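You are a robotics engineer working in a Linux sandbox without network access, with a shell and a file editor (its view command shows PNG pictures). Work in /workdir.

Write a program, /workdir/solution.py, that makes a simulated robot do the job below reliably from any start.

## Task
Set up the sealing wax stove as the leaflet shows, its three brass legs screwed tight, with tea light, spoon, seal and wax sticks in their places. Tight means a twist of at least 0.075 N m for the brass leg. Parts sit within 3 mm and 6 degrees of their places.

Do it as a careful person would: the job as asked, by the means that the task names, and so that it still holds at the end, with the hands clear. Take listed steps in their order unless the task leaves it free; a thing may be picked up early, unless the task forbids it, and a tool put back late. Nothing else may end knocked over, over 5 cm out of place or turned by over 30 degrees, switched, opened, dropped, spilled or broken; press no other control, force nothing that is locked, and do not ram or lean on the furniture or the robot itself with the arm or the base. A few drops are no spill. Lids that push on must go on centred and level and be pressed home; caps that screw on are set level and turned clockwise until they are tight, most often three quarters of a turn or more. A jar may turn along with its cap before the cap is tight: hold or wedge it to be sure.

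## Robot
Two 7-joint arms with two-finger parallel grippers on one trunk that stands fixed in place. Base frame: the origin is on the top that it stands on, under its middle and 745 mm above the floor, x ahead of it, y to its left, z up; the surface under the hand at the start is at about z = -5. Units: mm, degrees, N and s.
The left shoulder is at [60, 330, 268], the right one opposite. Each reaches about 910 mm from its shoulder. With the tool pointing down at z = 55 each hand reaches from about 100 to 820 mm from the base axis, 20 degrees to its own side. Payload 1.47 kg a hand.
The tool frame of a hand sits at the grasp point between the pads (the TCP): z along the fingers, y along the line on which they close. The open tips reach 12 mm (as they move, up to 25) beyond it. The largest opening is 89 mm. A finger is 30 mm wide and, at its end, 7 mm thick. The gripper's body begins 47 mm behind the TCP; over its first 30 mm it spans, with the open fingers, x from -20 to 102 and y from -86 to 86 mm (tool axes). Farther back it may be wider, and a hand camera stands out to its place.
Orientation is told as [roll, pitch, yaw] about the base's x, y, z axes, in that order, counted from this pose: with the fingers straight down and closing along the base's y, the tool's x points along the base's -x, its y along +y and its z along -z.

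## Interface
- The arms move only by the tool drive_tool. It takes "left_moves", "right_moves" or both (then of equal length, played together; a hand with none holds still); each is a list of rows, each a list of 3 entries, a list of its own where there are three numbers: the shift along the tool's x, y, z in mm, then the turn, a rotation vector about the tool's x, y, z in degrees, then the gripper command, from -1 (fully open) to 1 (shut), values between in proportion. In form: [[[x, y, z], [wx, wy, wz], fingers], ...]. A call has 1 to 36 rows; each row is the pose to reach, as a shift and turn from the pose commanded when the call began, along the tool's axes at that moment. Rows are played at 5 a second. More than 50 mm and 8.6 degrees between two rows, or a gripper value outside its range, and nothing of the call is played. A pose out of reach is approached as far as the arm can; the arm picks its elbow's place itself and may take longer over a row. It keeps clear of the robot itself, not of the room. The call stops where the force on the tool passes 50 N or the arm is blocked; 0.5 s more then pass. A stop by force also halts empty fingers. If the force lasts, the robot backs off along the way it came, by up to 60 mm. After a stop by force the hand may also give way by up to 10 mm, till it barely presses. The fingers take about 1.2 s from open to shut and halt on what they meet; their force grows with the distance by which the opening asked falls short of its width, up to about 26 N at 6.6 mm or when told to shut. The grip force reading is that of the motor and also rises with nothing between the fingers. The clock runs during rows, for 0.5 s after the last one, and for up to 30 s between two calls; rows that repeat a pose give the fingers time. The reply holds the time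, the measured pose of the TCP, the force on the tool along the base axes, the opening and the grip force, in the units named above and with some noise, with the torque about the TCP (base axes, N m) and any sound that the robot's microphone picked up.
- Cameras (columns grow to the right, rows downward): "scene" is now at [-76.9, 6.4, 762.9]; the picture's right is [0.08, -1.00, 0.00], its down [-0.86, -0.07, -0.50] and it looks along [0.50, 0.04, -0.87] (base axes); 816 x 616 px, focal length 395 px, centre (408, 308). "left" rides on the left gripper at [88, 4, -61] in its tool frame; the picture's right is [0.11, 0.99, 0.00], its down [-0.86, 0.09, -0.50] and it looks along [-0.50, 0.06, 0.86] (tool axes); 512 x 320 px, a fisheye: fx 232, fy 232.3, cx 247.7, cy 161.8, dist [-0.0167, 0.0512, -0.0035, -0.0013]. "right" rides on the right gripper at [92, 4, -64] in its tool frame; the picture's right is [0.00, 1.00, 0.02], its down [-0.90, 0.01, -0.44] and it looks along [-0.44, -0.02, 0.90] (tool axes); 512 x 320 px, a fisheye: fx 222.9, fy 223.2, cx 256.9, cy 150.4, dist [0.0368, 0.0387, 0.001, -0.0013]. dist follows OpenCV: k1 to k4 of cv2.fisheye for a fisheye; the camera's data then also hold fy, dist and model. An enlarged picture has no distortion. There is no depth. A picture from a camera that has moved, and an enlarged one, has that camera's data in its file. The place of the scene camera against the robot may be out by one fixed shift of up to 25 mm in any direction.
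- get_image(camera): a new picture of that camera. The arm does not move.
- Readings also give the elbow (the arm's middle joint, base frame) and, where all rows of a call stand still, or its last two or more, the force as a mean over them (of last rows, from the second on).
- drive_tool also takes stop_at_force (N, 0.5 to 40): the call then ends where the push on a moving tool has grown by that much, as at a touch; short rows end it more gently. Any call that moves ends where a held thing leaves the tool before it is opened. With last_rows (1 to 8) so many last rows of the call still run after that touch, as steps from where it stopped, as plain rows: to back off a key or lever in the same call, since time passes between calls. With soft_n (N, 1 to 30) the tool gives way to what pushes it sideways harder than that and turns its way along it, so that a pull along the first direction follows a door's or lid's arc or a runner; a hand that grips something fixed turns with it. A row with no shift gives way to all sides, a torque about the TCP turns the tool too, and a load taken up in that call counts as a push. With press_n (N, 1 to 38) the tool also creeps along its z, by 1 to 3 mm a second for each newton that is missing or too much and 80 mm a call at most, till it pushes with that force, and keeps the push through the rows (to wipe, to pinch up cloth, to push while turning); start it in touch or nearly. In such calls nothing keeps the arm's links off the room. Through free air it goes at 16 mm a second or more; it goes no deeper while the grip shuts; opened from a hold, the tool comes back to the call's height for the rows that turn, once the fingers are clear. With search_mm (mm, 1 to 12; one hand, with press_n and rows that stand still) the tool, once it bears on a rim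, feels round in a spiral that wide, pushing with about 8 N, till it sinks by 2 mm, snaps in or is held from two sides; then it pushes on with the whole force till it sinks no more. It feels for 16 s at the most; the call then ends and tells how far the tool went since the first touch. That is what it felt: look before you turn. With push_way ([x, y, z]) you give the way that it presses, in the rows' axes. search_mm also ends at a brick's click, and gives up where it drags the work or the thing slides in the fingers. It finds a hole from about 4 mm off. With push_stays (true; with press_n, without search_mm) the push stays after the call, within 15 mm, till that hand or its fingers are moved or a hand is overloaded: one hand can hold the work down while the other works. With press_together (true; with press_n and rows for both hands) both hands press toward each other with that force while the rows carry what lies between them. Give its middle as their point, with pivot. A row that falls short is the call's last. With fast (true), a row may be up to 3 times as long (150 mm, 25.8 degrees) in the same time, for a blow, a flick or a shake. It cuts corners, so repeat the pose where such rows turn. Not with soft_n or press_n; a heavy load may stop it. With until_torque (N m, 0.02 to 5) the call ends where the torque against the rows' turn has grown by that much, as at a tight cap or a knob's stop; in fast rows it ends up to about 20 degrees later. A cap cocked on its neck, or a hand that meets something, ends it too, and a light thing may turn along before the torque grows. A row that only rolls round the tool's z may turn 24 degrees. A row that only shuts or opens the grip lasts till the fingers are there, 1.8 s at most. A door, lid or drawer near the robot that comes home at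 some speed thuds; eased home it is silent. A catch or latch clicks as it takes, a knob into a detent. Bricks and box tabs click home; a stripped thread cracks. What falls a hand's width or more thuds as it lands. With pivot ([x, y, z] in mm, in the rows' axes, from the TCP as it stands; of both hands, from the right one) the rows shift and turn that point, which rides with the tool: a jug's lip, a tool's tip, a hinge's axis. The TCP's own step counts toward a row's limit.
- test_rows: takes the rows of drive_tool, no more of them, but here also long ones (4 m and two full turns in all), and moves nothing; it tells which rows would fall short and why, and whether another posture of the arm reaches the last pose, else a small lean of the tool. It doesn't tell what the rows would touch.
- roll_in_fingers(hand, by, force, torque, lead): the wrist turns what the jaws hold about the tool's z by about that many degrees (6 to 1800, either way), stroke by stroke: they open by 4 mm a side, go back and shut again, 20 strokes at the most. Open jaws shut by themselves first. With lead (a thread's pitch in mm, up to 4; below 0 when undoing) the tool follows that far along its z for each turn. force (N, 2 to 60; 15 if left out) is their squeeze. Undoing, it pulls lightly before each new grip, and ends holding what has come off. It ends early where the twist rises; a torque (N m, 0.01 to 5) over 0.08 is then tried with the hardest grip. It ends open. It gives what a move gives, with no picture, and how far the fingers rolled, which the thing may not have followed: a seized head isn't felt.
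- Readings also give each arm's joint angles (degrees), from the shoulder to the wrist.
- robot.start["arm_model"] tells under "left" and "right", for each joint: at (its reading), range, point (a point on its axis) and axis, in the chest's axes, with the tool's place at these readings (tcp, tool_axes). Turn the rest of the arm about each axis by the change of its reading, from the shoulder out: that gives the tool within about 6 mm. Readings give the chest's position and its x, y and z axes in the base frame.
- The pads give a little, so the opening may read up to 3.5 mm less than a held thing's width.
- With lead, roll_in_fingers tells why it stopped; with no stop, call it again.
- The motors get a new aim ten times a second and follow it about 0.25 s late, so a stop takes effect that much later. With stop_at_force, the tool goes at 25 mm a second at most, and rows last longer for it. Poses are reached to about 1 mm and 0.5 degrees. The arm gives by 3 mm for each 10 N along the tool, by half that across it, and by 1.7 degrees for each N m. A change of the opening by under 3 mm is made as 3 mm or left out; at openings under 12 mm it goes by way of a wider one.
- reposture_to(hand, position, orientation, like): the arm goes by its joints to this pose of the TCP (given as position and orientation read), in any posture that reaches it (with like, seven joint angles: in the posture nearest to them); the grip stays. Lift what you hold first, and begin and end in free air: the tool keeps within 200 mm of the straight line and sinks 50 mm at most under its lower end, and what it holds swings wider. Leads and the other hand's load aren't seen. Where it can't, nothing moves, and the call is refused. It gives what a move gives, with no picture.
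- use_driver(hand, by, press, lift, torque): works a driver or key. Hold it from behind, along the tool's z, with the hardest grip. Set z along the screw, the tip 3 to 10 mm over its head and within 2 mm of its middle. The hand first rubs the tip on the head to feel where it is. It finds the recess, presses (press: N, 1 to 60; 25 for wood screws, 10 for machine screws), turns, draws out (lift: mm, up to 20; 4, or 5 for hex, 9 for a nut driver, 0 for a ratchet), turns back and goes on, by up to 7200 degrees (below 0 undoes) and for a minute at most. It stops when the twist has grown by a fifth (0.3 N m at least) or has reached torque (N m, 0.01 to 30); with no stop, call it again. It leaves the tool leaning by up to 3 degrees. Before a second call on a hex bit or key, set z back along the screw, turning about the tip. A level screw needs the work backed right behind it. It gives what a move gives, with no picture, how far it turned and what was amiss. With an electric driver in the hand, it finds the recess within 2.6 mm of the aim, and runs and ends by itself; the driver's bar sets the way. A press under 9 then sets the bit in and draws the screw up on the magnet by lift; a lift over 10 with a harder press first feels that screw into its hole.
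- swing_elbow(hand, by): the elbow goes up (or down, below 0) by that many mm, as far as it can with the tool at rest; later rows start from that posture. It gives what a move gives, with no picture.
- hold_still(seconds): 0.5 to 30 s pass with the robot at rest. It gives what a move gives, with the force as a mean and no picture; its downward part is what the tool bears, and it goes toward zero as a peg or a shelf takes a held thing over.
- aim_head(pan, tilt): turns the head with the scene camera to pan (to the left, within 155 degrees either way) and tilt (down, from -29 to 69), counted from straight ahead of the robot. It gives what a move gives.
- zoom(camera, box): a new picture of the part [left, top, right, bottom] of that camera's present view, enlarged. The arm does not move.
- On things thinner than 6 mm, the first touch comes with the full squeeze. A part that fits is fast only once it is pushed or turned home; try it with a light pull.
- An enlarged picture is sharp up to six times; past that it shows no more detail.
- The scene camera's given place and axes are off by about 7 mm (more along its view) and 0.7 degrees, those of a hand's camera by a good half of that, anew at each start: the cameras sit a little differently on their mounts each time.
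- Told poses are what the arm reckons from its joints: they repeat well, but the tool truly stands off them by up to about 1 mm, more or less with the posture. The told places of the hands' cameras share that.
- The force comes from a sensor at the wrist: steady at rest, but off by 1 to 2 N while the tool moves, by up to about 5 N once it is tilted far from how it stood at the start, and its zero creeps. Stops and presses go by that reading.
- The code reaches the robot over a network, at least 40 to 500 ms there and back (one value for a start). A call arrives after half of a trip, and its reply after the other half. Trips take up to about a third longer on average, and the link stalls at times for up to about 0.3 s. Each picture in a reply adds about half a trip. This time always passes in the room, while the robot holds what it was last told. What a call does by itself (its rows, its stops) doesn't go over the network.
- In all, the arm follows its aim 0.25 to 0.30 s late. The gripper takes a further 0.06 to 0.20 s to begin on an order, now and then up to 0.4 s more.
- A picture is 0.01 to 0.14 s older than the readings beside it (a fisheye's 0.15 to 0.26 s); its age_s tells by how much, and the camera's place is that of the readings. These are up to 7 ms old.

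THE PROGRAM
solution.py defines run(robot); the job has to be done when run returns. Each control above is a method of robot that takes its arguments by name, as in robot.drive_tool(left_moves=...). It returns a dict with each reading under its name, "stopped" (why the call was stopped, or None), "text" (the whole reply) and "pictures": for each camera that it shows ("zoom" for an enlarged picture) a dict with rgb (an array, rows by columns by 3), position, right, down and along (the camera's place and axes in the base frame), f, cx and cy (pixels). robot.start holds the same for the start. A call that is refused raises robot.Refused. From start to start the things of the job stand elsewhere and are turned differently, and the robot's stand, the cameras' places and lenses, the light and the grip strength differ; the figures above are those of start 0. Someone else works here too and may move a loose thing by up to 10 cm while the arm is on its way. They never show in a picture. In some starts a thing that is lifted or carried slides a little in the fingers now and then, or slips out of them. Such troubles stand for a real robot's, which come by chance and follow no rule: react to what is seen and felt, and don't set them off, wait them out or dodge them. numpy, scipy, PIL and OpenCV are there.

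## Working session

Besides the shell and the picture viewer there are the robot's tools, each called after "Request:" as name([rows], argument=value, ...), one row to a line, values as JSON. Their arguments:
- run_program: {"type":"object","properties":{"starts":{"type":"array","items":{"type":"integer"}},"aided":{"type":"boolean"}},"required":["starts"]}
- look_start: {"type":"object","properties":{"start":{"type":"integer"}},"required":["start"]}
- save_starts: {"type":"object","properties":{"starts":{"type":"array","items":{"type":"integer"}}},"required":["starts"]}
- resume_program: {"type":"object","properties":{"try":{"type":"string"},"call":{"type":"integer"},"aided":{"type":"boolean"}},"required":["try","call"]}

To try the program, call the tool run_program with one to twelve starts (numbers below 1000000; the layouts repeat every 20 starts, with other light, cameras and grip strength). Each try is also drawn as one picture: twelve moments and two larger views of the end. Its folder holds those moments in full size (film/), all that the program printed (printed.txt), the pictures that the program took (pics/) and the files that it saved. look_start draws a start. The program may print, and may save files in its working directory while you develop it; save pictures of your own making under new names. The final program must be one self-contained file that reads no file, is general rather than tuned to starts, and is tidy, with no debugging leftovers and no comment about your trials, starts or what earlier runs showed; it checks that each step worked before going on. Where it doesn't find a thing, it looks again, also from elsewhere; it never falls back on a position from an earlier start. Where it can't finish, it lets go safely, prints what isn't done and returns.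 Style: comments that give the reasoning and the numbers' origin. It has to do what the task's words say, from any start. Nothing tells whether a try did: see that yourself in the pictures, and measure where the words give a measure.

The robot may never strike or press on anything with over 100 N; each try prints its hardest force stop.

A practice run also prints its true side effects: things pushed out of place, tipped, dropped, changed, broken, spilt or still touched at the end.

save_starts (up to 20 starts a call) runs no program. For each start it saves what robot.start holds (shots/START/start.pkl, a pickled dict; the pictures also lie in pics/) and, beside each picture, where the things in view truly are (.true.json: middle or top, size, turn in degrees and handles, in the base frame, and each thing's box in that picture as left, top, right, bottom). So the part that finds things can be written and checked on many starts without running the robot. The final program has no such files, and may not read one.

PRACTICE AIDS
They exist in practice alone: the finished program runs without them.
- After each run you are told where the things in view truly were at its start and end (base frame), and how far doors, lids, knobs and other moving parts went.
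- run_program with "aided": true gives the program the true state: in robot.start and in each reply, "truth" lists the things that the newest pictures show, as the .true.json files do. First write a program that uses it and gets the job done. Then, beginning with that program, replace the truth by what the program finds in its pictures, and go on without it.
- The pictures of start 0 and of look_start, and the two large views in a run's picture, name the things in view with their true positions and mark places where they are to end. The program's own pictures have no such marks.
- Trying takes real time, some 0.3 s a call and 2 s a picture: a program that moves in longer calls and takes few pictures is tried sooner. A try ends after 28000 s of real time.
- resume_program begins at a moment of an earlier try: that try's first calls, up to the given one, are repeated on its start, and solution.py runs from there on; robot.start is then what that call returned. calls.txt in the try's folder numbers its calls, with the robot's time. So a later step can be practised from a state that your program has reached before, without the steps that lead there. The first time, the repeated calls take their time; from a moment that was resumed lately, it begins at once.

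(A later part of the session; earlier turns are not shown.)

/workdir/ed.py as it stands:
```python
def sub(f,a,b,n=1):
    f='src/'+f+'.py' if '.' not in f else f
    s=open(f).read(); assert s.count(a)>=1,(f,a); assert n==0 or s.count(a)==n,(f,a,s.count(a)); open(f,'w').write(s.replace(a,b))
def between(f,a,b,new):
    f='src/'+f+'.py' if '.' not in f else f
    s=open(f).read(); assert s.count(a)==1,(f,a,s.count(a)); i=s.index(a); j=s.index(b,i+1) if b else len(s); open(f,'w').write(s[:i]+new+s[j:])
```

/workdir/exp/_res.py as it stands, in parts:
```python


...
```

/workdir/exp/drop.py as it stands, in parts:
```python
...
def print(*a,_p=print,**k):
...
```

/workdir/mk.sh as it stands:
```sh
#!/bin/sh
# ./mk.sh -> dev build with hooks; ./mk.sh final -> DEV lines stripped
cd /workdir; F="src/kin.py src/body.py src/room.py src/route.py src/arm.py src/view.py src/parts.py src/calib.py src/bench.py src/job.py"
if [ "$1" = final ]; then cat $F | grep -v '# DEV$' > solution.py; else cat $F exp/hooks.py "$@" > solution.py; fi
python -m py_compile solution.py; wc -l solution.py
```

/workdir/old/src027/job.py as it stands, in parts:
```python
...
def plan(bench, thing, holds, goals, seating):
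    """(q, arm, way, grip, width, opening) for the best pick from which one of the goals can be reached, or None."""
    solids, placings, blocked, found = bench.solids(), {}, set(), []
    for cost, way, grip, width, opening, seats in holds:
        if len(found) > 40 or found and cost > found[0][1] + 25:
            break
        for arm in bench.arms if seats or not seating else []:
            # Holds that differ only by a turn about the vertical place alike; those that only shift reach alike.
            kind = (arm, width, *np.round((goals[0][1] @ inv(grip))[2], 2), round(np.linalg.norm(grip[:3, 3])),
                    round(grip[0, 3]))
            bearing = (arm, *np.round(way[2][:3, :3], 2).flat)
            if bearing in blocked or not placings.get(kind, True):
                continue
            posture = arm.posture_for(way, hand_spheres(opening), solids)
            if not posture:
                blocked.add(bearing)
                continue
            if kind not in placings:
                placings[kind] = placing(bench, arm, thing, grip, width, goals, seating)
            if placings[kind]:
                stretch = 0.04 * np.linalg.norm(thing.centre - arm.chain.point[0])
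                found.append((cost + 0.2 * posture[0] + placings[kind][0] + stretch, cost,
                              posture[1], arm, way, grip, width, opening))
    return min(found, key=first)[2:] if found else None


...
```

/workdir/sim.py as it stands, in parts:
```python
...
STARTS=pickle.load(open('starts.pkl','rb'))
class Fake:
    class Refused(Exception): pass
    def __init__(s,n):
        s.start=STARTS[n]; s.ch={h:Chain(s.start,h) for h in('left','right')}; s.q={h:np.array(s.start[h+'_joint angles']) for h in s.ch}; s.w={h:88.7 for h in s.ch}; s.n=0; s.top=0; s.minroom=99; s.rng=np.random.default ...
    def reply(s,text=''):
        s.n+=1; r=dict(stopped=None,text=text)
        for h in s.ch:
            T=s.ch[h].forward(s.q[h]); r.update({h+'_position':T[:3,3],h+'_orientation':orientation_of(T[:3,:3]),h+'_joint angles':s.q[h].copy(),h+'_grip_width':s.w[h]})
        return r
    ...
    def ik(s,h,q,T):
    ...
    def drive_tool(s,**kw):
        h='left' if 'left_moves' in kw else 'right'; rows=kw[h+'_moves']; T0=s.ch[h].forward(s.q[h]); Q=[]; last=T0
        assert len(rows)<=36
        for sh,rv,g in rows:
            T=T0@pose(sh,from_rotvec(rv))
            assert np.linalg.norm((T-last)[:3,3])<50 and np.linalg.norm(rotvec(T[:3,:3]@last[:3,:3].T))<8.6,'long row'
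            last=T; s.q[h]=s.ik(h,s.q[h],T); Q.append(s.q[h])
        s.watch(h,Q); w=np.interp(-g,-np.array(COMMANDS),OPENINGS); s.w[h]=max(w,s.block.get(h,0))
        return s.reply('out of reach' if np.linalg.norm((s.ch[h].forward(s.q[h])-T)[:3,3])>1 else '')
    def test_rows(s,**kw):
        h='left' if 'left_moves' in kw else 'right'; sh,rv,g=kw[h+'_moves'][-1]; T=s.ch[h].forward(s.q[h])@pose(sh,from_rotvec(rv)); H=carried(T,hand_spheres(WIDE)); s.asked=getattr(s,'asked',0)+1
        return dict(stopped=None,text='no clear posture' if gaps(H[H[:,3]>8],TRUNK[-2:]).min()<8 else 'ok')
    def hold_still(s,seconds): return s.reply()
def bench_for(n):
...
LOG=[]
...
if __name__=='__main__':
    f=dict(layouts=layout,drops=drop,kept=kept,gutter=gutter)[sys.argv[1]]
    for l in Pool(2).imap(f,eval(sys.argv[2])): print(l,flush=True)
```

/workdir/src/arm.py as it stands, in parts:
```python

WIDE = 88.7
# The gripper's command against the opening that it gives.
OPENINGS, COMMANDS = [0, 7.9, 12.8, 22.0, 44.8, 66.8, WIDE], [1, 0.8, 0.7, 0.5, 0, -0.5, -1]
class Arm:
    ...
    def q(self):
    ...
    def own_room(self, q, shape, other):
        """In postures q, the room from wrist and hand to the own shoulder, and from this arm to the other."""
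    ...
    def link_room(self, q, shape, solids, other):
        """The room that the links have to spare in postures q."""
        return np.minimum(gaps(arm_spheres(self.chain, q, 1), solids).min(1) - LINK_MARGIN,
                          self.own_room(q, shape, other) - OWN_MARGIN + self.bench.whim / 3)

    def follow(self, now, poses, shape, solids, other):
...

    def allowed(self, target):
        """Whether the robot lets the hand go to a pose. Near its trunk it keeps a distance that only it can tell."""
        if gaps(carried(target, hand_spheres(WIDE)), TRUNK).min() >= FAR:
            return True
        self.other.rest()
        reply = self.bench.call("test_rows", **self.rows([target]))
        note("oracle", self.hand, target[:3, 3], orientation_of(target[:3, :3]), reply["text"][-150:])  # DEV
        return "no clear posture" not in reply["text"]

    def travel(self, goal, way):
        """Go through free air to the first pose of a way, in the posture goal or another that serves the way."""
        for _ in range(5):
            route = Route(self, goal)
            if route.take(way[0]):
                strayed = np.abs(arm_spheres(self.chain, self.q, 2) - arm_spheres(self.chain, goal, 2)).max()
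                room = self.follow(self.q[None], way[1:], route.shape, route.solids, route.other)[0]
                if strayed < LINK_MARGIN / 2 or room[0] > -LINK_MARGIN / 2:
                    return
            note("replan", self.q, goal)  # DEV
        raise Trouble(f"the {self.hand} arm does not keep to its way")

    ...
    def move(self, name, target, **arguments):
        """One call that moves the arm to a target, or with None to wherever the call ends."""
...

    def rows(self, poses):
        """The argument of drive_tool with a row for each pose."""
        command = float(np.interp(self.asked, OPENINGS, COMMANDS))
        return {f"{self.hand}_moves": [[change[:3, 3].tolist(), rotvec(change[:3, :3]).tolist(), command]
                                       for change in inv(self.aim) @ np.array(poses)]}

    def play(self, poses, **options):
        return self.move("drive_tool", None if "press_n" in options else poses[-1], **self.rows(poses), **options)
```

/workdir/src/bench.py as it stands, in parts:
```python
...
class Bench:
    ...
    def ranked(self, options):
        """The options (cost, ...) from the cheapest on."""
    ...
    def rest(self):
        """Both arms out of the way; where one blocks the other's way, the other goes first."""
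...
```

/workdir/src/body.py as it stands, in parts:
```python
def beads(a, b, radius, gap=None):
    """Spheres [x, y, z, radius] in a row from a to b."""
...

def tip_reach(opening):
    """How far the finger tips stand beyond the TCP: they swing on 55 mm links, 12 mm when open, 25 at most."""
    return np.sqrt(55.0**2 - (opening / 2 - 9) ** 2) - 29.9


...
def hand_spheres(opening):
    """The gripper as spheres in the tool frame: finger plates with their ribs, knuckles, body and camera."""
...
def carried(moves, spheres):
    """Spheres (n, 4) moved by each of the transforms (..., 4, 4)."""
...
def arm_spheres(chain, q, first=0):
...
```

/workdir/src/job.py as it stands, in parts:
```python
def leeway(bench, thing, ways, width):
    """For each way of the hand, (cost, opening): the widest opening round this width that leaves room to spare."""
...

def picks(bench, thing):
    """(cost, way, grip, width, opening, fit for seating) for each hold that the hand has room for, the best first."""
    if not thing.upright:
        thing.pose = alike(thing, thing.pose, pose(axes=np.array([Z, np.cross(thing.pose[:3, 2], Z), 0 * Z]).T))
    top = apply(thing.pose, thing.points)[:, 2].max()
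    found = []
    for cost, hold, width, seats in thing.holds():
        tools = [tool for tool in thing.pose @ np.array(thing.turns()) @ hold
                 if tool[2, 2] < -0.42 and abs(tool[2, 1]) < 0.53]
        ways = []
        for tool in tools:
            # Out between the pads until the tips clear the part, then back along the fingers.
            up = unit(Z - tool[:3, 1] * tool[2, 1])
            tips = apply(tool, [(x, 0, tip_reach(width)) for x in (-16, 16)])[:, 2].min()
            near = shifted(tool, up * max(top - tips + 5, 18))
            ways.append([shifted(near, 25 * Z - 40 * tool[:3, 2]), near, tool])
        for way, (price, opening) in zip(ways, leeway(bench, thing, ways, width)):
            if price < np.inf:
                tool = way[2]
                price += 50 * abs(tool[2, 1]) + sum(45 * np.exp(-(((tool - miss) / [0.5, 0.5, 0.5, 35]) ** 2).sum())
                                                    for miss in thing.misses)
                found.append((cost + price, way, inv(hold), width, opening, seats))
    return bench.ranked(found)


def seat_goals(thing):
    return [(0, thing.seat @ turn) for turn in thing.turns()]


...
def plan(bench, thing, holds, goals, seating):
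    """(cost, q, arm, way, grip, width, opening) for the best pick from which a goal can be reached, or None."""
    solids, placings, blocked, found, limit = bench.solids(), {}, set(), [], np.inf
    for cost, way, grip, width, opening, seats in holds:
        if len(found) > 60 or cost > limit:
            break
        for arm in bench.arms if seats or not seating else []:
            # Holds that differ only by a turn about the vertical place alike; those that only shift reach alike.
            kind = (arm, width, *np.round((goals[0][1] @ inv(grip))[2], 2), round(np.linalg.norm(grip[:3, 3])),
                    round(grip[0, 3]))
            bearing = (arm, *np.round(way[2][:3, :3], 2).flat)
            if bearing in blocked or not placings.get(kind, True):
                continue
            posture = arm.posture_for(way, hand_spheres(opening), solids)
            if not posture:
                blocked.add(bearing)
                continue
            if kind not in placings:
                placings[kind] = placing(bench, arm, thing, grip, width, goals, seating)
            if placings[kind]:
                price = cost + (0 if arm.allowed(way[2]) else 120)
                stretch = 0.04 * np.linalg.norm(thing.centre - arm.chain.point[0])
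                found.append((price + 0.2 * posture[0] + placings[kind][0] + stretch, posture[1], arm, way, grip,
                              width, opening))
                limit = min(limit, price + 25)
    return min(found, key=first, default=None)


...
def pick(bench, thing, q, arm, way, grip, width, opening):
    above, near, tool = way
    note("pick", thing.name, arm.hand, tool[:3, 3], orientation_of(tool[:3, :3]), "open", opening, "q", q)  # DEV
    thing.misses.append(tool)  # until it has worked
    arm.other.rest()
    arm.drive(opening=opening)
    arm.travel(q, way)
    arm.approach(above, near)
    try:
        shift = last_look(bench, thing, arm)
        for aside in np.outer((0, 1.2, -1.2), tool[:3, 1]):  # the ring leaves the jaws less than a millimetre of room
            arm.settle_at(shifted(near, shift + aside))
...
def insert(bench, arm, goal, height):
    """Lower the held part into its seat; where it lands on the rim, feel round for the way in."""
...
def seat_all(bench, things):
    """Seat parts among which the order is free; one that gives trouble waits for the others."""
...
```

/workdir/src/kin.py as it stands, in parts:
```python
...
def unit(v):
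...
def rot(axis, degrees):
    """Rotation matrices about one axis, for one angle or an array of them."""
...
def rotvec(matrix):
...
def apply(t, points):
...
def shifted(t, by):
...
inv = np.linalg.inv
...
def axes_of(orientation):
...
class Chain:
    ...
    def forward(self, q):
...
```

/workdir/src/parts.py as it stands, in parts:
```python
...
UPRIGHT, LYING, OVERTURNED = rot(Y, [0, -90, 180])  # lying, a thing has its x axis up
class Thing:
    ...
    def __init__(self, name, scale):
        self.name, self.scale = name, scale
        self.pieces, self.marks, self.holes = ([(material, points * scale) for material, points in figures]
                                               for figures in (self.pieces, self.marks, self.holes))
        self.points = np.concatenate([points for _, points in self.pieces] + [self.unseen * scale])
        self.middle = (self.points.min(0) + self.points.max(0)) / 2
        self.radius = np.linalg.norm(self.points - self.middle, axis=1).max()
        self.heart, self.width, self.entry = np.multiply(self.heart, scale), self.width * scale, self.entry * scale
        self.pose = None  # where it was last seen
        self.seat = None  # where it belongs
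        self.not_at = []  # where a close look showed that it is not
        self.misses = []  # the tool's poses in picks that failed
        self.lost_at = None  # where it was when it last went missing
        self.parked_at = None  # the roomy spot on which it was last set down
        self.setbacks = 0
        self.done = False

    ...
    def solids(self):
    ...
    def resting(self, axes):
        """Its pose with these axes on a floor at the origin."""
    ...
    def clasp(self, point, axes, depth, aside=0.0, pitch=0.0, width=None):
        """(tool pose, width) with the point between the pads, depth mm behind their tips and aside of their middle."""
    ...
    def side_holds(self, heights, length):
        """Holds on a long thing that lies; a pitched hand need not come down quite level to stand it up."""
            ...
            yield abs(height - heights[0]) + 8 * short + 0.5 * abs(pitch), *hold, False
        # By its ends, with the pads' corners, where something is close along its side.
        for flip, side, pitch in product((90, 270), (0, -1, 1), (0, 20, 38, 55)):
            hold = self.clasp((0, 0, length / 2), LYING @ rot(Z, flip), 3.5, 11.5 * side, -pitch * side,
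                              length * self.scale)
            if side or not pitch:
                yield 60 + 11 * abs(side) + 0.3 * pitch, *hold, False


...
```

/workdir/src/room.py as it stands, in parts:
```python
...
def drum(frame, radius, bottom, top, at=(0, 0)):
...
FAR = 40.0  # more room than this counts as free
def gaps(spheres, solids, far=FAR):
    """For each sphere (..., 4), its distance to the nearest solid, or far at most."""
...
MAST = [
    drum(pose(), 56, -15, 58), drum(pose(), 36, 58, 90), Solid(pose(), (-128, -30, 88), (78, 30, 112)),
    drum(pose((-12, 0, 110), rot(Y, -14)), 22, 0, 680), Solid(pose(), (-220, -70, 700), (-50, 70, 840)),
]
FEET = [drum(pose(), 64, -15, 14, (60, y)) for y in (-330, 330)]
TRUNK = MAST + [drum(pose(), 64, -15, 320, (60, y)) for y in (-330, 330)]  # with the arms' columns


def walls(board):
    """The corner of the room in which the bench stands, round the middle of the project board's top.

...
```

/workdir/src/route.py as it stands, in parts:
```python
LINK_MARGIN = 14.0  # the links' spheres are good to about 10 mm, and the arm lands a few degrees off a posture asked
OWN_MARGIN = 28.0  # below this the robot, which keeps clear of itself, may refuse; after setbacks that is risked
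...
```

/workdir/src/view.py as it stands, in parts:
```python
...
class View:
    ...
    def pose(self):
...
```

```bash
cd /workdir && cat > /tmp/e.py <<'EOF'
import sys; sys.path.insert(0,'/workdir')
from ed import *
between('job','''        ways = []
        for tool in tools:''','''def seat_goals(thing):''','''        ways = [way for tool in tools for way in ways_to(tool, width, top)]
        for way, (price, opening) in zip(ways, leeway(bench, thing, ways, width)):
            if price < np.inf:
                price += 50 * abs(way[2][2, 1]) + max(0, 25 - trunk_room(way[1]))
                price += sum(45 * np.exp(-(((way[1] - miss) / [0.5, 0.5, 0.5, 30]) ** 2).sum()) for miss in thing.misses)
                found.append((cost + price, way, inv(hold), width, opening, seats))
    return bench.ranked(found)


''')
sub('job','''def picks(bench, thing):''','''def ways_to(tool, width, top):
    """The ways (above, near, tool) to a hold on a part whose top is so high; at near, the tips just clear it."""
    up = unit(Z - tool[:3, 1] * tool[2, 1])  # out between the pads
    rise = max(top - apply(tool, [(x, 0, tip_reach(width)) for x in (-16, 16)])[:, 2].min() + 5, 18)
    slant = 0.25 * up - tool[:3, 2]  # nearly along the fingers, which get closer to the trunk low down than higher up
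    for out in [up] + [slant] * int(tool[2, 2] > -0.85 and trunk_room(tool) < 25):
        near = shifted(tool, out * rise / (out @ up))
        yield [shifted(near, 25 * Z - 40 * tool[:3, 2]), near, tool]


def picks(bench, thing):''')
sub('job','thing.misses.append(tool)  #','thing.misses.append(near)  #')
sub('parts',"# the tool's poses in picks that failed","# the tool's poses just before picks that failed")
sub('arm','if gaps(carried(target, hand_spheres(WIDE)), TRUNK).min() >= FAR:','if trunk_room(target) > 20:')
sub('room','''def walls(board):''','''def trunk_room(tool):
    """The room between the trunk and a hand, which the robot counts as wide open when it keeps clear of itself."""
    return gaps(carried(tool, hand_spheres(WIDE)), TRUNK).min()


def walls(board):''')
sub('arm','''WIDE = 88.7
''','')
sub('body','''def tip_reach(opening):''','''WIDE = 88.7  # the largest opening


def tip_reach(opening):''')
sub('parts','''        for flip, side, pitch in product((90, 270), (0, -1, 1), (0, 20, 38, 55)):
            hold = self.clasp((0, 0, length / 2), LYING @ rot(Z, flip), 3.5, 11.5 * side, -pitch * side,
                              length * self.scale)
            if side or not pitch:
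                yield 60 + 11 * abs(side) + 0.3 * pitch, *hold, False
''','''        for flip, side, pitch, depth in product((90, 270), (0, -1, 1), (0, 20, 38, 55), (3.5, 1.5)):
            hold = self.clasp((0, 0, length / 2), LYING @ rot(Z, flip), depth, 11.5 * side, -pitch * side,
                              length * self.scale)
            if side or not pitch:
                yield 95 - 10 * depth + 11 * abs(side) + 0.3 * pitch, *hold, False
''')
EOF
python /tmp/e.py; ./mk.sh; cat y7.py; for n in 234 303 301; do grep "locate brass" $(ls -d runs/02[07]_start$n)/log.txt | tail -30 | awk -v n=$n '{print n,$1,$2,$6,$7,$8,$9,$10}' | awk '!s[substr($5 $6,1,3)]++' | head -8; done
```

```text
2270 solution.py
from sim import *
def st(n,j):
    k=keep(n)[j]; r,b=bench_for(n%20); LOG.clear(); b.lay_out(k['base'],k['s']); b.things=unpack(b.base)
    for t,p,d in zip(b.things,k['poses'],k['done']): t.pose,t.done=p,d
    t=b.things[k['i']]; b.rest(); t.pose=k['at']; return b,t
if __name__=='__main__':
  for n,j in eval(sys.argv[1]):
    b,t=st(n,j); b.whim=40; H=picks(b,t); print(n,t.centre,len(H)); S=b.solids(); seen=set()
    for c,way,grip,w,o,_ in sorted(H,key=first):
        key=tuple(orientation_of(way[2][:3,:3]).round())
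        if key in seen or len(seen)>13: continue
        seen.add(key); s=''
        for a in b.arms:
            Q=a.chain.postures(way[2],5.,5.)
            if len(Q):
                own=a.own_room(Q,hand_spheres(o),a.other.spheres_aside()); env=gaps(arm_spheres(a.chain,Q,1),S).min(1); i=np.minimum(own-14,env-14).argmax()
                s+=' %s own%.0f env%.0f %s'%(a.hand[0],own[i],env[i],'OK' if a.posture_for(way,hand_spheres(o),S) else '')
        print('  ',round(w),np.array(key),s)
234 #79 [18] 0.83 [238.6 153.9 18.2] tilt
234 #112 [21] 0.70 [298.3 159.9 37.1] tilt
234 #166 [24] 0.83 [148.9 189.8 17.7] tilt
234 #196 [27] 0.81 [ 87.9 262.3 6.9]
234 #246 [31] 0.72 [ 88.5 262.6 6.6]
234 #257 [32] 0.68 [ 189.5 -147.9 37.1]
303 #77 [18] 0.82 [182. 87.5 12.1] tilt
303 #128 [21] 0.77 [236.1 287. 11.7] tilt
303 #162 [24] 0.77 [290.5 160.2 30.2] tilt
303 #225 [27] 0.76 [91.7 92.4 0.5] tilt
303 #268 [30] 0.75 [412.8 72.7 30.2] tilt
303 #351 [34] 0.57 [126.8 309.3 -0.4] tilt
301 #75 [18] 0.82 [169.9 240. -2.5] tilt
301 #108 [20] 0.79 [230. 110.8 9. ]
301 #143 [23] 0.71 [347. 234.5 26.5] tilt
301 #197 [26] 0.87 [252.1 343.9 1.4] tilt
301 #302 [31] 0.00 [291. 40.7 46.8] tilt
301 #315 [33] 0.26 [311.5 -24.4 47.2] tilt
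301 #376 [36] 0.62 [113.6 266. -2.2] tilt
301 #383 [37] 0.82 [260.9 351.7 -2.7] tilt
```

```bash
cd /workdir && cat > /tmp/e.py <<'EOF'
import sys; sys.path.insert(0,'/workdir')
from ed import *
sub('sim.py',"""            last=T; s.q[h]=s.ik(h,s.q[h],T); Q.append(s.q[h])
""","""            last=T
            if keepout(T)>0: s.q[h]=s.ik(h,s.q[h],T)
            Q.append(s.q[h])
""")
sub('sim.py',"if gaps(H[H[:,3]>8],TRUNK[-2:]).min()<8 else","if keepout(T)<-8 else")
sub('sim.py',"class Fake:","""def keepout(T):
    p=apply(T,np.outer(np.linspace(-46,46,13),Y)); H=carried(T,hand_spheres(WIDE))
    return min(np.linalg.norm(np.c_[p[:,0]-60,np.abs(p[:,1])-330,np.minimum(p[:,2]-59,0)],axis=1).min()-94,gaps(H[H[:,3]>8],TRUNK[-2:]).min())
class Fake:""")
sub('sim.py',"if __name__=='__main__':","""def foot(k):
    t0=time.time(); rng=np.random.default_rng(k); n=k%20; r,b=bench_for(n); LOG.clear(); T=b.things; t=T[2]
    for u in T[:2]: u.pose=u.seat; u.done=True
    t.pose=None; b.rest()
    for _ in range(9999):
        ang=rng.uniform(-110,20); rad=rng.uniform(70,80) if k<1000 else rng.uniform(78,125); turn=rng.uniform(0,360)
        at=pose(np.r_[60,330,b.floors[1].top]+rot(Z,ang)@X*rad,rot(Z,ang+turn))@shifted(t.resting(LYING),-LYING@t.middle*[1,1,0])
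        if gaps(carried(at,np.r_[beads((0,0,4),(0,0,42),7,2),[[0,0,51,3]]]*t.scale),[s for s in b.solids() if s is not b.floors[1]]).min()>-.5: break
    t.pose=at; t.done=False
    try: dev.seat_all(b,[t])
    except Trouble as e: LOG.append('GAVE UP')
    s=' '.join(LOG).replace('no hand can bring the brass leg to its seat','nh').replace('!replan ','').replace("the fingers met something beside the brass leg",'met').replace("hand's way down is ",'').replace('arm does not keep to its ','').replace('the ','')
    return '%d %.0fs ang%.0f r%.0f z%.0f turn%.0f %s %s'%(k,time.time()-t0,ang,rad,b.floors[1].top,turn,'FAIL' if 'GAVE' in s else '',s[:130])
if __name__=='__main__':""")
sub('sim.py',"gutter=gutter)","gutter=gutter,foot=foot)")
EOF
python /tmp/e.py; timeout 570 python sim.py foot "range(20)"
```

```text
0 84s ang-99 r78 z-5 turn283 FAIL !nh legL46 !left blocked legL29 !left blocked legL61 !left blocked legL60 !no clear way for left arm legL29 !left blocked legR31 !
1 12s ang-43 r80 z-10 turn52  legL60>60@97lie legL59>29@71 legL0>0@111
2 47s ang-98 r76 z-1 turn262 FAIL legL38 !left blocked legL38 !left blocked legL46 !left blocked legL61 !left blocked legR59 !right blocked legL61 !left blocked leg
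3 26s ang-71 r77 z-7 turn260  !nh legL61 !left blocked legL61 !left blocked legL54 !left blocked legL46 !left way legL54>54@139lie legL59>29@147 legL0>0@115
4 49s ang-87 r76 z-1 turn254 FAIL !nh !nh legL61 !left blocked legL61 !left blocked legL59 !left blocked legL46 !left blocked legL61 !left blocked legR59 !right blo
5 12s ang20 r77 z-3 turn84  legL59>0@69lie legL59>29@77 legL0>0@118
6 83s ang-109 r80 z-9 turn298 FAIL legR60 !no clear way for right arm legL60 !met legL60 !left blocked legL61 !met legL61 !left blocked legL46 !left blocked legL60 !
7 8s ang-29 r79 z-1 turn279  legL59>0@144lie legR27>62@95 legR0>0@121
8 27s ang-67 r80 z-7 turn115  !nh !nh legL31 !left blocked legL44 !left way legL59>0@100lie legR44>45@82 legL0>0@114
9 11s ang-71 r77 z-2 turn101  legL59>0@106lie legR44>45@139 legR0>0@121
10 75s ang-35 r78 z-1 turn298 FAIL rinL0>0@93 !nh legL46 !left blocked legL46 !left blocked legR59 !met legR59 !right blocked legL59 !met legL31 !left blocked legL45
11 19s ang-64 r76 z-2 turn85  legL59 !met legL65 !left blocked legL59>0@105lie legR44>45@88 legL0>0@121
12 87s ang-77 r79 z-6 turn68 FAIL seaL25>25@106 legL60 !left blocked legR31 !right way legL46 !left blocked legL60 !left blocked legL50 !left blocked legL50 !no cle
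13 21s ang2 r79 z-9 turn292  legL60 !met legL46 !left blocked legL65>20@65lie legL59>29@73 legL0>0@115
14 28s ang-2 r74 z-1 turn253 FAIL !nh legR59 !met legL61 !left blocked legL59 !left blocked legL59 !left blocked legL61 !left blocked legR59 !right blocked legL46 !
15 58s ang17 r78 z-9 turn304 FAIL legL60 !met legL60 !met legL60 !left blocked legL46 !left blocked legL61 !left blocked legL60 !met legL61 !met legR27 !right way l
16 58s ang-92 r74 z-1 turn277 FAIL legL38 !left blocked legL38 !left blocked legL61 !left way legL46 !left blocked legL46 !left way legL38 !left blocked legR31 !no c
17 38s ang-54 r76 z-1 turn265 FAIL !nh legL34 !left blocked legL61 !left blocked legR54 !met legR53 !right blocked legL61 !left blocked legR53 !met legL59 !left bloc
18 16s ang-58 r77 z-2 turn101  legL59 !met legL59>0@106lie legL59>29@81 legL0>0@121
19 15s ang-55 r79 z-6 turn99  legL59>0@100lie legL59>29@74 legL0>0@115
```

```bash
cd /workdir && cat > y15.py <<'EOF'
from dev import *
def parts(T):
    p=apply(T,np.outer(np.linspace(-46,46,13),Y)); H=carried(T,hand_spheres(WIDE)); H=H[H[:,3]>8]
    return np.array([np.linalg.norm(np.c_[p[:,0]-60,np.abs(p[:,1])-330,np.minimum(p[:,2]-59,0)],axis=1).min()-94,gaps(H,TRUNK[-2:]).min(),gaps(H,MAST[3:4]).min(),gaps(H,MAST[:3]).min()])
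ok=[];bad=[]
for f in glob.glob('runs/0[12][0-9]_*/log.txt'):
    if int(f[5:8])<19: continue
    for l in open(f):
        m=re.match(r'\s+\d+ (drive|repos) ([lr]) \S+ (\[.*?\]) (\[.*?\])',l)
        if m:
            p=eval(m[3])
            if p[0]<260:
                r=parts(pose(p,axes_of(eval(m[4])))); (bad if "robot's body" in l else ok).append((r,f[5:17],m[2],p,eval(m[4])))
for b in bad[::2]: print('BAD',b[0].round(),*b[1:])
for j in range(3):
    for b in sorted(ok,key=lambda b:b[0][j])[:12:3]: print('ok',j,b[0].round(),*b[1:])
EOF
python y15.py
```

```text
BAD [14. -0. 40. 40.] 027_start319 l [206.9, 315.9, 32.8] [27.8, 56.1, 127.2]
BAD [14. -1. 40. 40.] 027_start319 l [206.7, 316.0, 30.9] [27.9, 56.8, 127.3]
BAD [ 8. -1. 40. 40.] 027_start319 l [203.8, 325.2, 38.0] [30.0, 59.1, 130.6]
BAD [ 7.  1. 40. 40.] 027_start319 l [202.0, 331.5, 30.7] [28.4, 56.7, 128.2]
BAD [ 8.  1. 40. 40.] 027_start319 l [202.4, 330.6, 26.6] [27.8, 57.0, 127.6]
BAD [-9. -6. 40. 40.] 027_start319 l [188.2, 354.5, 85.4] [-1.4, 60.7, 101.5]
BAD [-13.   5.  40.  40.] 027_start319 l [184.2, 326.7, 86.1] [-41.3, 63.4, 40.8]
BAD [-18.   3.  40.  40.] 027_start319 l [176.9, 332.6, 96.3] [-65.5, 62.2, 18.9]
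BAD [-9. -5. 40. 40.] 027_start319 l [188.3, 357.4, 75.7] [0.2, 60.7, 104.1]
BAD [ 1. 40. 40. 40.] 028_start415 l [155.4, 325.5, 143.9] [-62.0, 33.2, -46.2]
BAD [ 3. 40. 40. 40.] 028_start415 l [150.1, 292.2, 127.5] [-58.7, 42.2, -61.9]
BAD [ 3. 40. 40. 40.] 028_start415 l [150.1, 292.3, 127.5] [-58.7, 42.2, -61.9]
BAD [ 1. 22. 40. 40.] 028_start415 l [84.8, 239.1, 48.5] [-2.0, 59.9, -75.1]
BAD [-33.  -0.  40.  40.] 028_start415 l [42.7, 233.4, 64.0] [-20.5, 42.5, -178.8]
BAD [ 2. 33. 40. 34.] 028_start415 l [85.2, 238.7, 42.8] [-2.1, 65.0, -75.3]
BAD [176.  40.  40.  24.] 019_start132 r [71.7, 48.5, 47.9] [-17.0, -28.3, -98.7]
BAD [177.  40.  40.  23.] 019_start132 r [72.1, 47.6, 45.8] [-17.4, -29.0, -98.3]
BAD [178.  40.  40.  23.] 019_start132 r [73.3, 46.9, 44.8] [-17.4, -29.0, -98.3]
BAD [178.  40.  40.  22.] 019_start132 r [72.3, 46.7, 48.9] [-16.9, -26.2, -99.8]
BAD [ 7. 35. 40. 40.] 022_start234 l [93.0, 230.3, 98.4] [-54.6, 44.2, -99.4]
BAD [ 7. 35. 40. 40.] 022_start234 l [93.0, 230.2, 98.4] [-54.6, 44.2, -99.5]
BAD [ 6. 28. 40. 40.] 022_start234 r [100.6, 238.2, 66.5] [2.5, 60.1, -58.2]
BAD [164.  40.  40.  13.] 019_start128 r [81.0, -27.0, 55.0] [0.1, 44.6, -0.2]
BAD [164.  40.  40.  13.] 019_start128 l [81.2, -26.7, 54.5] [-0.1, 45.1, 0.1]
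BAD [163.  40.  40.  13.] 019_start128 r [80.8, -28.0, 54.2] [-0.3, 44.6, -0.4]
ok 0 [-30. -13.  40.  40.] 028_start415 l [133.9, 252.6, 141.0] [-36.1, 53.3, -168.9]
ok 0 [-19.  15.  40.  40.] 028_start415 l [29.0, 225.2, 93.1] [-20.7, 42.4, -178.7]
ok 0 [-18.  16.  40.  40.] 028_start415 l [29.0, 225.0, 93.1] [-20.5, 42.6, -178.2]
ok 0 [-14.  10.  40.  40.] 027_start319 l [178.4, 335.2, 96.5] [-68.6, 58.1, 13.5]
ok 1 [-18. -15.  40.  40.] 028_start415 l [119.0, 223.6, 148.5] [-10.5, 65.3, -166.9]
ok 1 [-9. -6. 40. 40.] 027_start319 l [188.2, 354.5, 85.4] [-1.4, 60.7, 101.5]
ok 1 [ 5. -5. 40. 40.] 027_start303 r [196.6, 284.9, 69.6] [0.0, -0.2, -119.8]
ok 1 [ 7. -4. 40. 40.] 028_start419 l [202.0, -294.4, 106.4] [0.3, 0.3, -67.7]
ok 2 [117.  40.  -3.  40.] 027_start319 r [0.6, 87.5, 217.8] [1.9, -1.9, -43.4]
ok 2 [119.  40.  10.  40.] 028_start408 r [61.7, -78.5, 177.2] [-0.1, -38.2, 30.1]
ok 2 [112.  40.  16.  40.] 027_start319 r [8.3, 92.1, 313.1] [0.1, 0.0, -44.4]
ok 2 [87. 40. 19. 40.] 026_start243 l [15.4, 110.3, 205.9] [-0.1, -0.1, -29.7]
```

```bash
cd /workdir && cat > /tmp/e.py <<'EOF'
import sys; sys.path.insert(0,'/workdir')
from ed import *
between('arm','    def allowed(self, target):','    def travel(self, goal, way):','')
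between('arm','    def rows(self, poses):',None,'''    def play(self, poses, **options):
        """One drive_tool call with a row for each pose."""
        changes = inv(self.aim) @ np.array(poses)
        command = float(np.interp(self.asked, OPENINGS, COMMANDS))
        rows = [[t[:3, 3].tolist(), rotvec(t[:3, :3]).tolist(), command] for t in changes]
        return self.move("drive_tool", None if "press_n" in options else poses[-1],
                         **{f"{self.hand}_moves": rows}, **options)
''')
sub('arm','''        return np.minimum(gaps(arm_spheres(self.chain, q, 1), solids).min(1) - LINK_MARGIN,
                          self.own_room(q, shape, other) - OWN_MARGIN + self.bench.whim / 3)
''','''        return np.min([gaps(arm_spheres(self.chain, q, 1), solids).min(1) - LINK_MARGIN,
                       self.own_room(q, shape, other) - OWN_MARGIN + self.bench.whim / 3,
                       trunk_room(self.chain.forward(q)) - 2 + self.bench.whim / 10], 0)
''')
sub('job','''                price = cost + (0 if arm.allowed(way[2]) else 120)
                stretch = 0.04 * np.linalg.norm(thing.centre - arm.chain.point[0])
                found.append((price + 0.2 * posture[0] + placings[kind][0] + stretch, posture[1], arm, way, grip,
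                              width, opening))
                limit = min(limit, price + 25)
''','''                stretch = 0.04 * np.linalg.norm(thing.centre - arm.chain.point[0])
                found.append((cost + 0.2 * posture[0] + placings[kind][0] + stretch, posture[1], arm, way, grip,
                              width, opening))
                limit = min(limit, cost + 25)
''')
sub('job','len(found) > 60','len(found) > 40')
sub('job','''                price += 50 * abs(way[2][2, 1]) + max(0, 25 - trunk_room(way[1]))
''','''                price += 50 * abs(way[2][2, 1]) + 12 * max(0, 3 - trunk_room(np.array(way)).min())
''')
sub('job','''        ways = [way for tool in tools for way in ways_to(tool, width, top)]
''','''        ways = [way for tool in tools for way in ways_to(tool, width, top)
                if trunk_room(np.array(way)).min() > 2 - bench.whim / 10]
''')
sub('job','tool[2, 2] > -0.85 and trunk_room(tool) < 25','tool[2, 2] > -0.85 and trunk_room(tool) < 15')
between('room','TRUNK = MAST','def walls(board):','''# What drive_tool keeps the hands off, as test_rows tells it: the mast, and the arms' columns, which narrow at the foot.
TRUNK = MAST + [drum(pose(), radius, bottom, 320, (60, y)) for radius, bottom in ((54, 0), (64, 45)) for y in (-330, 330)]


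def trunk_room(tools):
    """The room between the trunk and a hand, which drive_tool counts as wide open and with a ball round its TCP."""
    shape = hand_spheres(WIDE)
    return gaps(carried(tools, np.r_[shape[shape[:, 3] > 8], [[0, 0, 0, 30]]]), TRUNK).min(-1)


''')
between('sim.py','def keepout(T):','class Fake:','''def keepout(T):
    p=T[:3,3]; H=carried(T,hand_spheres(WIDE))
    return min(np.linalg.norm([p[0]-60,abs(p[1])-330,min(p[2]-59,0)])-94,np.hypot(*p[:2])-86+max(0,p[2]-58),gaps(H[H[:,3]>8],TRUNK[5:]).min())
''')
EOF
python /tmp/e.py; ./mk.sh; timeout 570 python sim.py foot "range(20)"
```

```text
2263 solution.py
0 19s ang-99 r78 z-5 turn283  !nh legL60>60@534lie legL44>45@88 legL0>0@119
1 18s ang-43 r80 z-10 turn52  legL46>45@102lie legL59>29@71 legL0>0@111
2 5s ang-98 r76 z-1 turn262  !nh !nh legL61>29@67 legL0>0@121
3 5s ang-71 r77 z-7 turn260  !nh legL61>29@62 legR0>0@115
4 6s ang-87 r76 z-1 turn254  !nh !nh legL61>29@67 legL0>0@120
5 15s ang20 r77 z-3 turn84  legL59>0@69lie legL59>29@77 legL0>0@118
6 21s ang-109 r80 z-9 turn298  legL46 !replan>45@564lie legL59>29@75 legL0>0@113
7 8s ang-29 r79 z-1 turn279  legL59>0@142lie legR27>62@95 legR0>0@121
8 29s ang-67 r80 z-7 turn115  !nh !nh !nh legL44 !no clear way for left arm legL44 !left way legL59 !no clear way for left arm legL61 !met legL59>0@65lie legL59
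9 17s ang-71 r77 z-2 turn101  legL65>20@180lie legR27>62@123 legR0>0@121
10 15s ang-35 r78 z-1 turn298  rinL0>0@93 !nh legL46>45@75lie legL59>29@80 legL0>0@121
11 17s ang-64 r76 z-2 turn85  legL65>20@140lie legR27>62@95 legR0>0@121
12 20s ang-77 r79 z-6 turn68  seaL25>25@106 !nh legL60>60@67lie legL44>45@188 legL0>0@116
13 21s ang2 r79 z-9 turn292  rinL14>0@94 !nh legL60>60@65lie legR27>62@151 legL0>0@115
14 5s ang-2 r74 z-1 turn253  !nh !nh legL61>29@67 legR0>0@126
15 14s ang17 r78 z-9 turn304  legL46>45@68lie legL44>45@109 legL0>0@113
16 19s ang-92 r74 z-1 turn277  !nh !nh legL61 !replan>60@962lie legR44>45@155 legL0>0@122
17 10s ang-54 r76 z-1 turn265  !nh !nh legR54 !met legR53 !met legL64>29@65 legR0>0@120
18 18s ang-58 r77 z-2 turn101  legL65>20@140lie legR44>45@248 legL0>0@121
19 15s ang-55 r79 z-6 turn99  legL59>0@100lie legL59>29@74 legL0>0@115
```

```bash
cd /workdir && sed -n '322,330p' runs/028_start415/log.txt | cut -c1-120; python res.py 028 415 343 260; grep -n "^#1[89][0-9] \|^#2[34][0-9] " runs/020_start234/log.txt | cut -c1-100 | head; grep -n "^#3[34][0-9] " runs/027_start303/log.txt | cut -c1-100 | head -5
```

```text
    339 drive l 878.9 [285.6, 55.1, 68.5] [0.0, -0.3, 25.4] F [0.3, 0.0, -0.7] [-0.01, 0.05, 0.01] w 30.0 0.2 q7 -105.1 
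    340 drive l 881.3 [286.2, 55.2, 103.4] [-0.1, -0.3, 25.4] F [0.2, 0.1, -0.3] [-0.02, 0.04, 0.01] w 30.0 0.1 q7 -106.
    341 drive l 883.2 [285.9, 55.7, 158.3] [-0.3, -0.3, 25.5] F [0.3, 0.0, -0.6] [-0.01, 0.06, 0.02] w 30.0 0.1 q7 -107.
#342 base [ 0.2   0.17 -0.  ] 0.70
    344 repos l 886.8 [161.1, 55.4, 166.0] [6.5, -5.8, 57.7] F [0.1, 0.3, -0.1] [-0.05, 0.02, 0.01] w 30.0 0.0 q7 -53.8 
    345 repos l 888.8 [64.9, 101.7, 175.7] [0.0, -17.9, 90.1] F [0.1, 0.1, -0.6] [-0.01, 0.02, 0.02] w 30.0 0.1 q7 -0.5 
    348 repos l 892.5 [143.0, 123.5, 175.5] [0.0, -18.0, 120.3] F [0.0, 0.3, -0.5] [-0.03, 0.01, 0.02] w 30.0 0.1 q7 5.5
    349 repos l 894.0 [206.7, 168.9, 175.6] [0.3, -18.1, 150.0] F [0.3, 0.0, 0.1] [-0.01, 0.05, 0.01] w 30.0 0.0 q7 12.2
#351 [36] locate brass leg 0.77 [ 79.3 257.8  -1.5] tilt 91.2 err [ 1.3 -0.2  0.5] tt 90
2279 solution.py
165:#181 base [-0.08  0.48 -0.  ] 0.76
166:#188 [26] found brass leg 0.83 [ 87.4 261.3   6.7] tilt 90.0 err [-0.6 -1.7  0.7] tt 90
171:#196 [27] locate brass leg 0.81 [ 87.9 262.3   6.9] tilt 89.3 err [-0.1 -0.7  0.9] tt 90
206:#231 short of mat 0.31
210:#235 base [-0.08  0.48 -0.  ] 0.76
217:#246 [31] locate brass leg 0.72 [ 88.5 262.6   6.6] tilt 90.6 err [ 0.5 -0.4  0.6] tt 90
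218:#246 TROUBLE no hand can bring the brass leg to its seat
221:#249 base [-0.08  0.48 -0.  ] 0.76
293:#344 [33] perched brass leg 0.60 [128.3 309.5   0.4] tilt 80.7 err [1.3 0.5 0.4] tt 90
```

Request:
resume_program(try="028_start415", call=343, aided=true)

```text
start 415: the program ran to its end; ended at 1475 s after 263 calls; force stops 0; side effects: none; picture: runs/031_start415/film.png
truly, at the start (base frame, mm): red wax stick middle [256.0, -249.0, 41.0], turned -2.0 degrees; blue wax stick middle [257.0, -207.0, 41.0], turned 82.0 degrees; tea light middle [405.0, 68.0, 10.0], turned -43.0 degrees; wooden stove ring middle [351.0, 324.0, 7.0], turned -76.0 degrees; melting spoon middle [430.0, -50.0, 9.0], turned -106.0 degrees; seal stamp middle [268.0, 166.0, 40.0], turned 57.0 degrees; brass leg middle [217.0, 335.0, 10.0], turned -26.0 degrees; brass leg middle [155.0, 246.0, -2.0], turned 23.0 degrees; brass leg middle [238.0, 38.0, 10.0], turned 89.0 degrees; leaflet middle [612.0, 12.0, 124.0], turned -90.0 degrees; marble stove base middle [315.0, 26.0, 43.0], turned -90.0 degrees; green project board middle [335.0, 26.0, 3.0], turned -90.0 degrees
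truly, at the end (base frame, mm): red wax stick middle [256.0, -249.0, 41.0], turned -2.0 degrees; blue wax stick middle [257.0, -207.0, 41.0], turned 82.0 degrees; tea light middle [405.0, 68.0, 10.0], turned -43.0 degrees; wooden stove ring middle [351.0, 324.0, 7.0], turned -76.0 degrees; melting spoon middle [431.0, -50.0, 9.0], turned -107.0 degrees; seal stamp middle [268.0, 166.0, 40.0], turned 57.0 degrees; brass leg middle [283.0, 59.0, 50.0], turned 151.0 degrees; brass leg middle [312.0, 109.0, 50.0], turned 40.0 degrees; brass leg middle [341.0, 58.0, 50.0], turned 11.0 degrees; marble stove base middle [312.0, 29.0, 43.0], turned -90.0 degrees
Setback: the brass leg is stuck.
Setback: the brass leg is stuck.
Setback: the brass leg is stuck.
Setback: the brass leg is stuck.
CRASH
Not in place: brass leg, tea light, stove ring, spoon, seal, red wax stick, blue wax stick.
```

```bash
cd /workdir && grep -v "^#.* base \|line up\|grip change\|true slide" runs/031_start415/log.txt | sed -n '8,32p' | cut -c1-230; grep -n "pick \|TROUBLE\|put \|short of\|base \|Error" runs/031_start415/log.txt | cut -c1-170; tail -32 runs/031_start415/log.txt | grep "^ *[0-9]* \(drive\|roll\)" | cut -c1-200
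```

```text
    354 drive l 901.8 [233.1, 245.1, 175.0] [-0.1, -18.1, 179.8] F [0.0, 0.1, 0.1] [-0.03, 0.01, 0.01] w 68.0 0.0 q7 18.6   
    355 repos l 903.9 [321.9, 172.6, 247.5] [5.9, -6.9, 127.9] F [0.1, 0.1, 0.1] [-0.03, 0.02, 0.02] w 68.0 0.0 q7 -23.1 dq 0  
    356 repos l 905.8 [384.3, 67.5, 310.3] [0.1, 0.0, 76.5] F [0.6, -0.1, -0.3] [-0.03, 0.1, 0.01] w 68.0 0.1 q7 -64.3 dq 1  
    357 drive l 911.2 [240.0, 93.4, 131.2] [33.9, 13.6, 9.5] F [-0.2, -0.1, 0.1] [0.0, -0.03, -0.02] w 68.0 0.1 q7 -117.2   
    358 drive l 916.7 [99.0, 188.2, 76.7] [-1.7, 64.9, -75.7] F [-1.0, -0.4, -0.6] [0.09, -0.05, -0.14] w 68.0 0.0 q7 -175.1   
    359 drive l 920.1 [89.4, 223.5, 34.6] [-1.6, 64.9, -75.6] F [-0.6, -0.3, 0.0] [0.02, -0.04, -0.08] w 68.0 0.0 q7 -173.5   
#361 [1] near brass leg 0.89 [ 78.  257.8  -1.6] tilt 90.7 err [-0.  -0.2  0.4] tt 90
    362 drive l 923.3 [88.2, 222.9, 34.8] [-1.6, 64.9, -75.6] F [-0.5, -0.4, -0.3] [0.07, -0.03, -0.07] w 68.0 0.1 q7 -173.5   
    363 drive l 927.0 [81.5, 246.8, 16.5] [-1.6, 64.9, -75.6] F [-0.6, -0.2, -0.4] [0.07, -0.02, -0.08] w 68.0 0.0 q7 -172.5   
    364 drive l 928.9 [81.6, 246.6, 16.6] [-1.6, 64.9, -75.6] F [-0.8, -0.5, -0.2] [0.06, -0.02, -0.08] w 51.5 26.7 q7 -172.5   
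    365 drive l 931.3 [88.1, 223.0, 34.4] [-1.6, 64.9, -75.6] F [-0.7, -0.2, -1.4] [0.12, -0.02, -0.1] w 51.5 27.1 q7 -173.7   
    366 drive l 932.6 [88.1, 223.1, 34.3] [-1.6, 64.9, -75.6] F [-0.8, -0.1, -1.2] [0.08, -0.03, -0.11] w 51.5 26.7 q7 -173.7   
    367 drive l 934.5 [99.1, 188.4, 77.2] [-1.6, 64.9, -75.5] F [-0.8, -0.1, -1.0] [0.06, -0.05, -0.11] w 51.5 26.9 q7 -175.1   
#367 put brass leg False [417.87 192.99  31.54] [  0.  20. -10.] open 67.71 q [ -12.52   12.94   32.64  126.81   -3.75   62.04 -167.  ]
    368 drive l 938.4 [138.0, 181.8, 92.4] [-3.8, 64.9, -73.8] F [-1.0, -0.5, -0.6] [0.03, -0.07, -0.14] w 51.5 26.8 q7 -175.0   
    369 repos l 940.2 [189.4, 178.9, 115.6] [-4.3, 60.8, -69.4] F [-0.9, 0.0, -0.8] [0.02, -0.06, -0.11] w 51.5 26.6 q7 -169.5 dq 1  
    370 repos l 941.8 [254.4, 192.6, 151.4] [0.8, 53.4, -57.9] F [-0.6, -0.1, -0.6] [0.01, -0.05, -0.06] w 51.5 27.1 q7 -166.6 dq 1  
    371 repos l 943.1 [335.4, 195.2, 154.5] [1.3, 42.4, -41.8] F [-0.5, -0.2, -0.3] [-0.03, -0.09, -0.03] w 51.5 26.8 q7 -166.5 dq 1  
    372 repos l 944.4 [412.8, 196.4, 156.4] [1.0, 31.1, -25.6] F [0.1, -0.2, 0.1] [-0.01, -0.04, 0.0] w 51.5 27.3 q7 -167.3 dq 1  
    373 repos l 946.1 [417.2, 192.8, 86.2] [0.1, 20.1, -10.1] F [-0.1, 0.0, -0.3] [-0.01, 0.0, 0.0] w 51.5 27.0 q7 -167.0 dq 0  
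    374 drive l 949.0 [418.1, 192.7, 41.3] [0.1, 20.1, -10.1] F [-0.1, 0.1, -0.2] [-0.02, -0.01, 0.01] w 51.5 27.2 q7 -164.4   
#377 [2] held brass leg 0.81 [423.  191.8  20. ] tilt 89.9 err [ 0.  -0.2 -0. ] tt 89
    378 drive l 952.9 [417.4, 193.6, 40.8] [0.1, 20.1, -9.6] F [0.6, 0.1, -0.2] [-0.02, 0.08, 0.01] w 51.5 26.3 q7 -164.2   
    379 drive l 955.6 [417.9, 193.2, 31.0] [0.1, 20.1, -9.6] F [-0.2, 0.1, 0.6] [0.0, 0.02, -0.01] w 51.5 27.1 q7 -163.6  ['stopped in row 9 (left hand): touch'] S
    380 drive l 957.1 [417.7, 193.2, 31.0] [0.1, 20.2, -9.6] F [-0.3, 0.5, 0.7] [-0.04, 0.03, 0.0] w 51.5 26.6 q7 -163.6  ['stopped in row 3 (left hand): touch'] S
1:#345 base [ 0.09  0.05 -0.  ] 0.68
8:#353 pick brass leg left [ 82.1  246.48  16.82] [ -1.64  64.99 -75.73] open 67.71 q [  27.1    23.6    45.58  140.26  -10.23   89.52 -167.  ]
22:#367 put brass leg False [417.87 192.99  31.54] [  0.  20. -10.] open 67.71 q [ -12.52   12.94   32.64  126.81   -3.75   62.04 -167.  ]
37:#380 short of mat -0.24
41:#384 base [-0.04  0.09 -0.  ] 0.72
48:#393 pick brass leg left [424.77 208.83  30.36] [ 0.   60.37 80.57] open 30.36 q [ -14.67   17.72   -0.35  132.25   54.84   75.71 -152.  ]
61:#406 put brass leg False [355.41 185.81  44.76] [ -0. -30. 160.] open 30.36 q [ 26.28   8.67  -1.78 128.5    2.61  72.79   3.  ]
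74:#417 short of mat 0.33
78:#421 base [-0.04  0.09 -0.  ] 0.72
83:#428 pick brass leg left [335.73 193.03  46.95] [  0.03   0.13 -90.78] open 30.36 q [ 26.81 -26.06  -0.27 155.55  -0.32  50.53 116.  ]
94:#439 put brass leg True [316.38 104.99  68.  ] [  -0.     -0.   -135.54] open 30.36 q [ 41.98 -19.63  -0.66 148.92  -0.29  50.7   86.  ]
112:#457 short of seat 3.42
132:#477 base [ 0.28  0.12 -0.  ] 0.72
140:#492 pick brass leg left [286.45  55.78  68.04] [   0.18    0.27 -104.77] open 30.36 q [ 50.13 -17.85   0.56 145.1   -0.19  52.76 126.  ]
154:#506 TROUBLE the brass leg is stuck
157:#509 base [-1.08  1.39 -0.  ] 0.73
163:#517 pick brass leg left [285.51  56.87  68.02] [ -0.17   0.04 -35.14] open 30.36 q [  53.35  -18.19   -2.91  145.39   -0.93   52.77 -164.  ]
178:#532 TROUBLE the brass leg is stuck
181:#535 base [-2.16  2.5  -0.  ] 0.73
188:#544 pick brass leg left [285.11  57.65  68.04] [-0.31  0.04  0.22] open 30.36 q [  50.84  -18.57   -0.54  145.78    0.07   52.58 -129.5 ]
205:#561 TROUBLE the brass leg is stuck
208:#564 base [-3.41  3.95 -0.  ] 0.73
214:#572 pick brass leg right [283.25  59.64  68.05] [   0.16   -0.37 -134.1 ] open 30.36 q [ 39.1    0.34  21.15 126.41  -0.23  53.66  14.5 ]
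231:#589 TROUBLE the brass leg is stuck
233:#591 base [-3.96  3.38 -0.  ] 0.74
242:#602 pick brass leg left [282.9   58.39  68.05] [ 0.08 -0.27 83.28] open 30.36 q [ 48.74 -18.54   1.95 145.63   0.61  53.15 -46.5 ]
280:    if STATE['n']>STATE['limit']: raise RuntimeError('call limit')
282:RuntimeError: call limit
```

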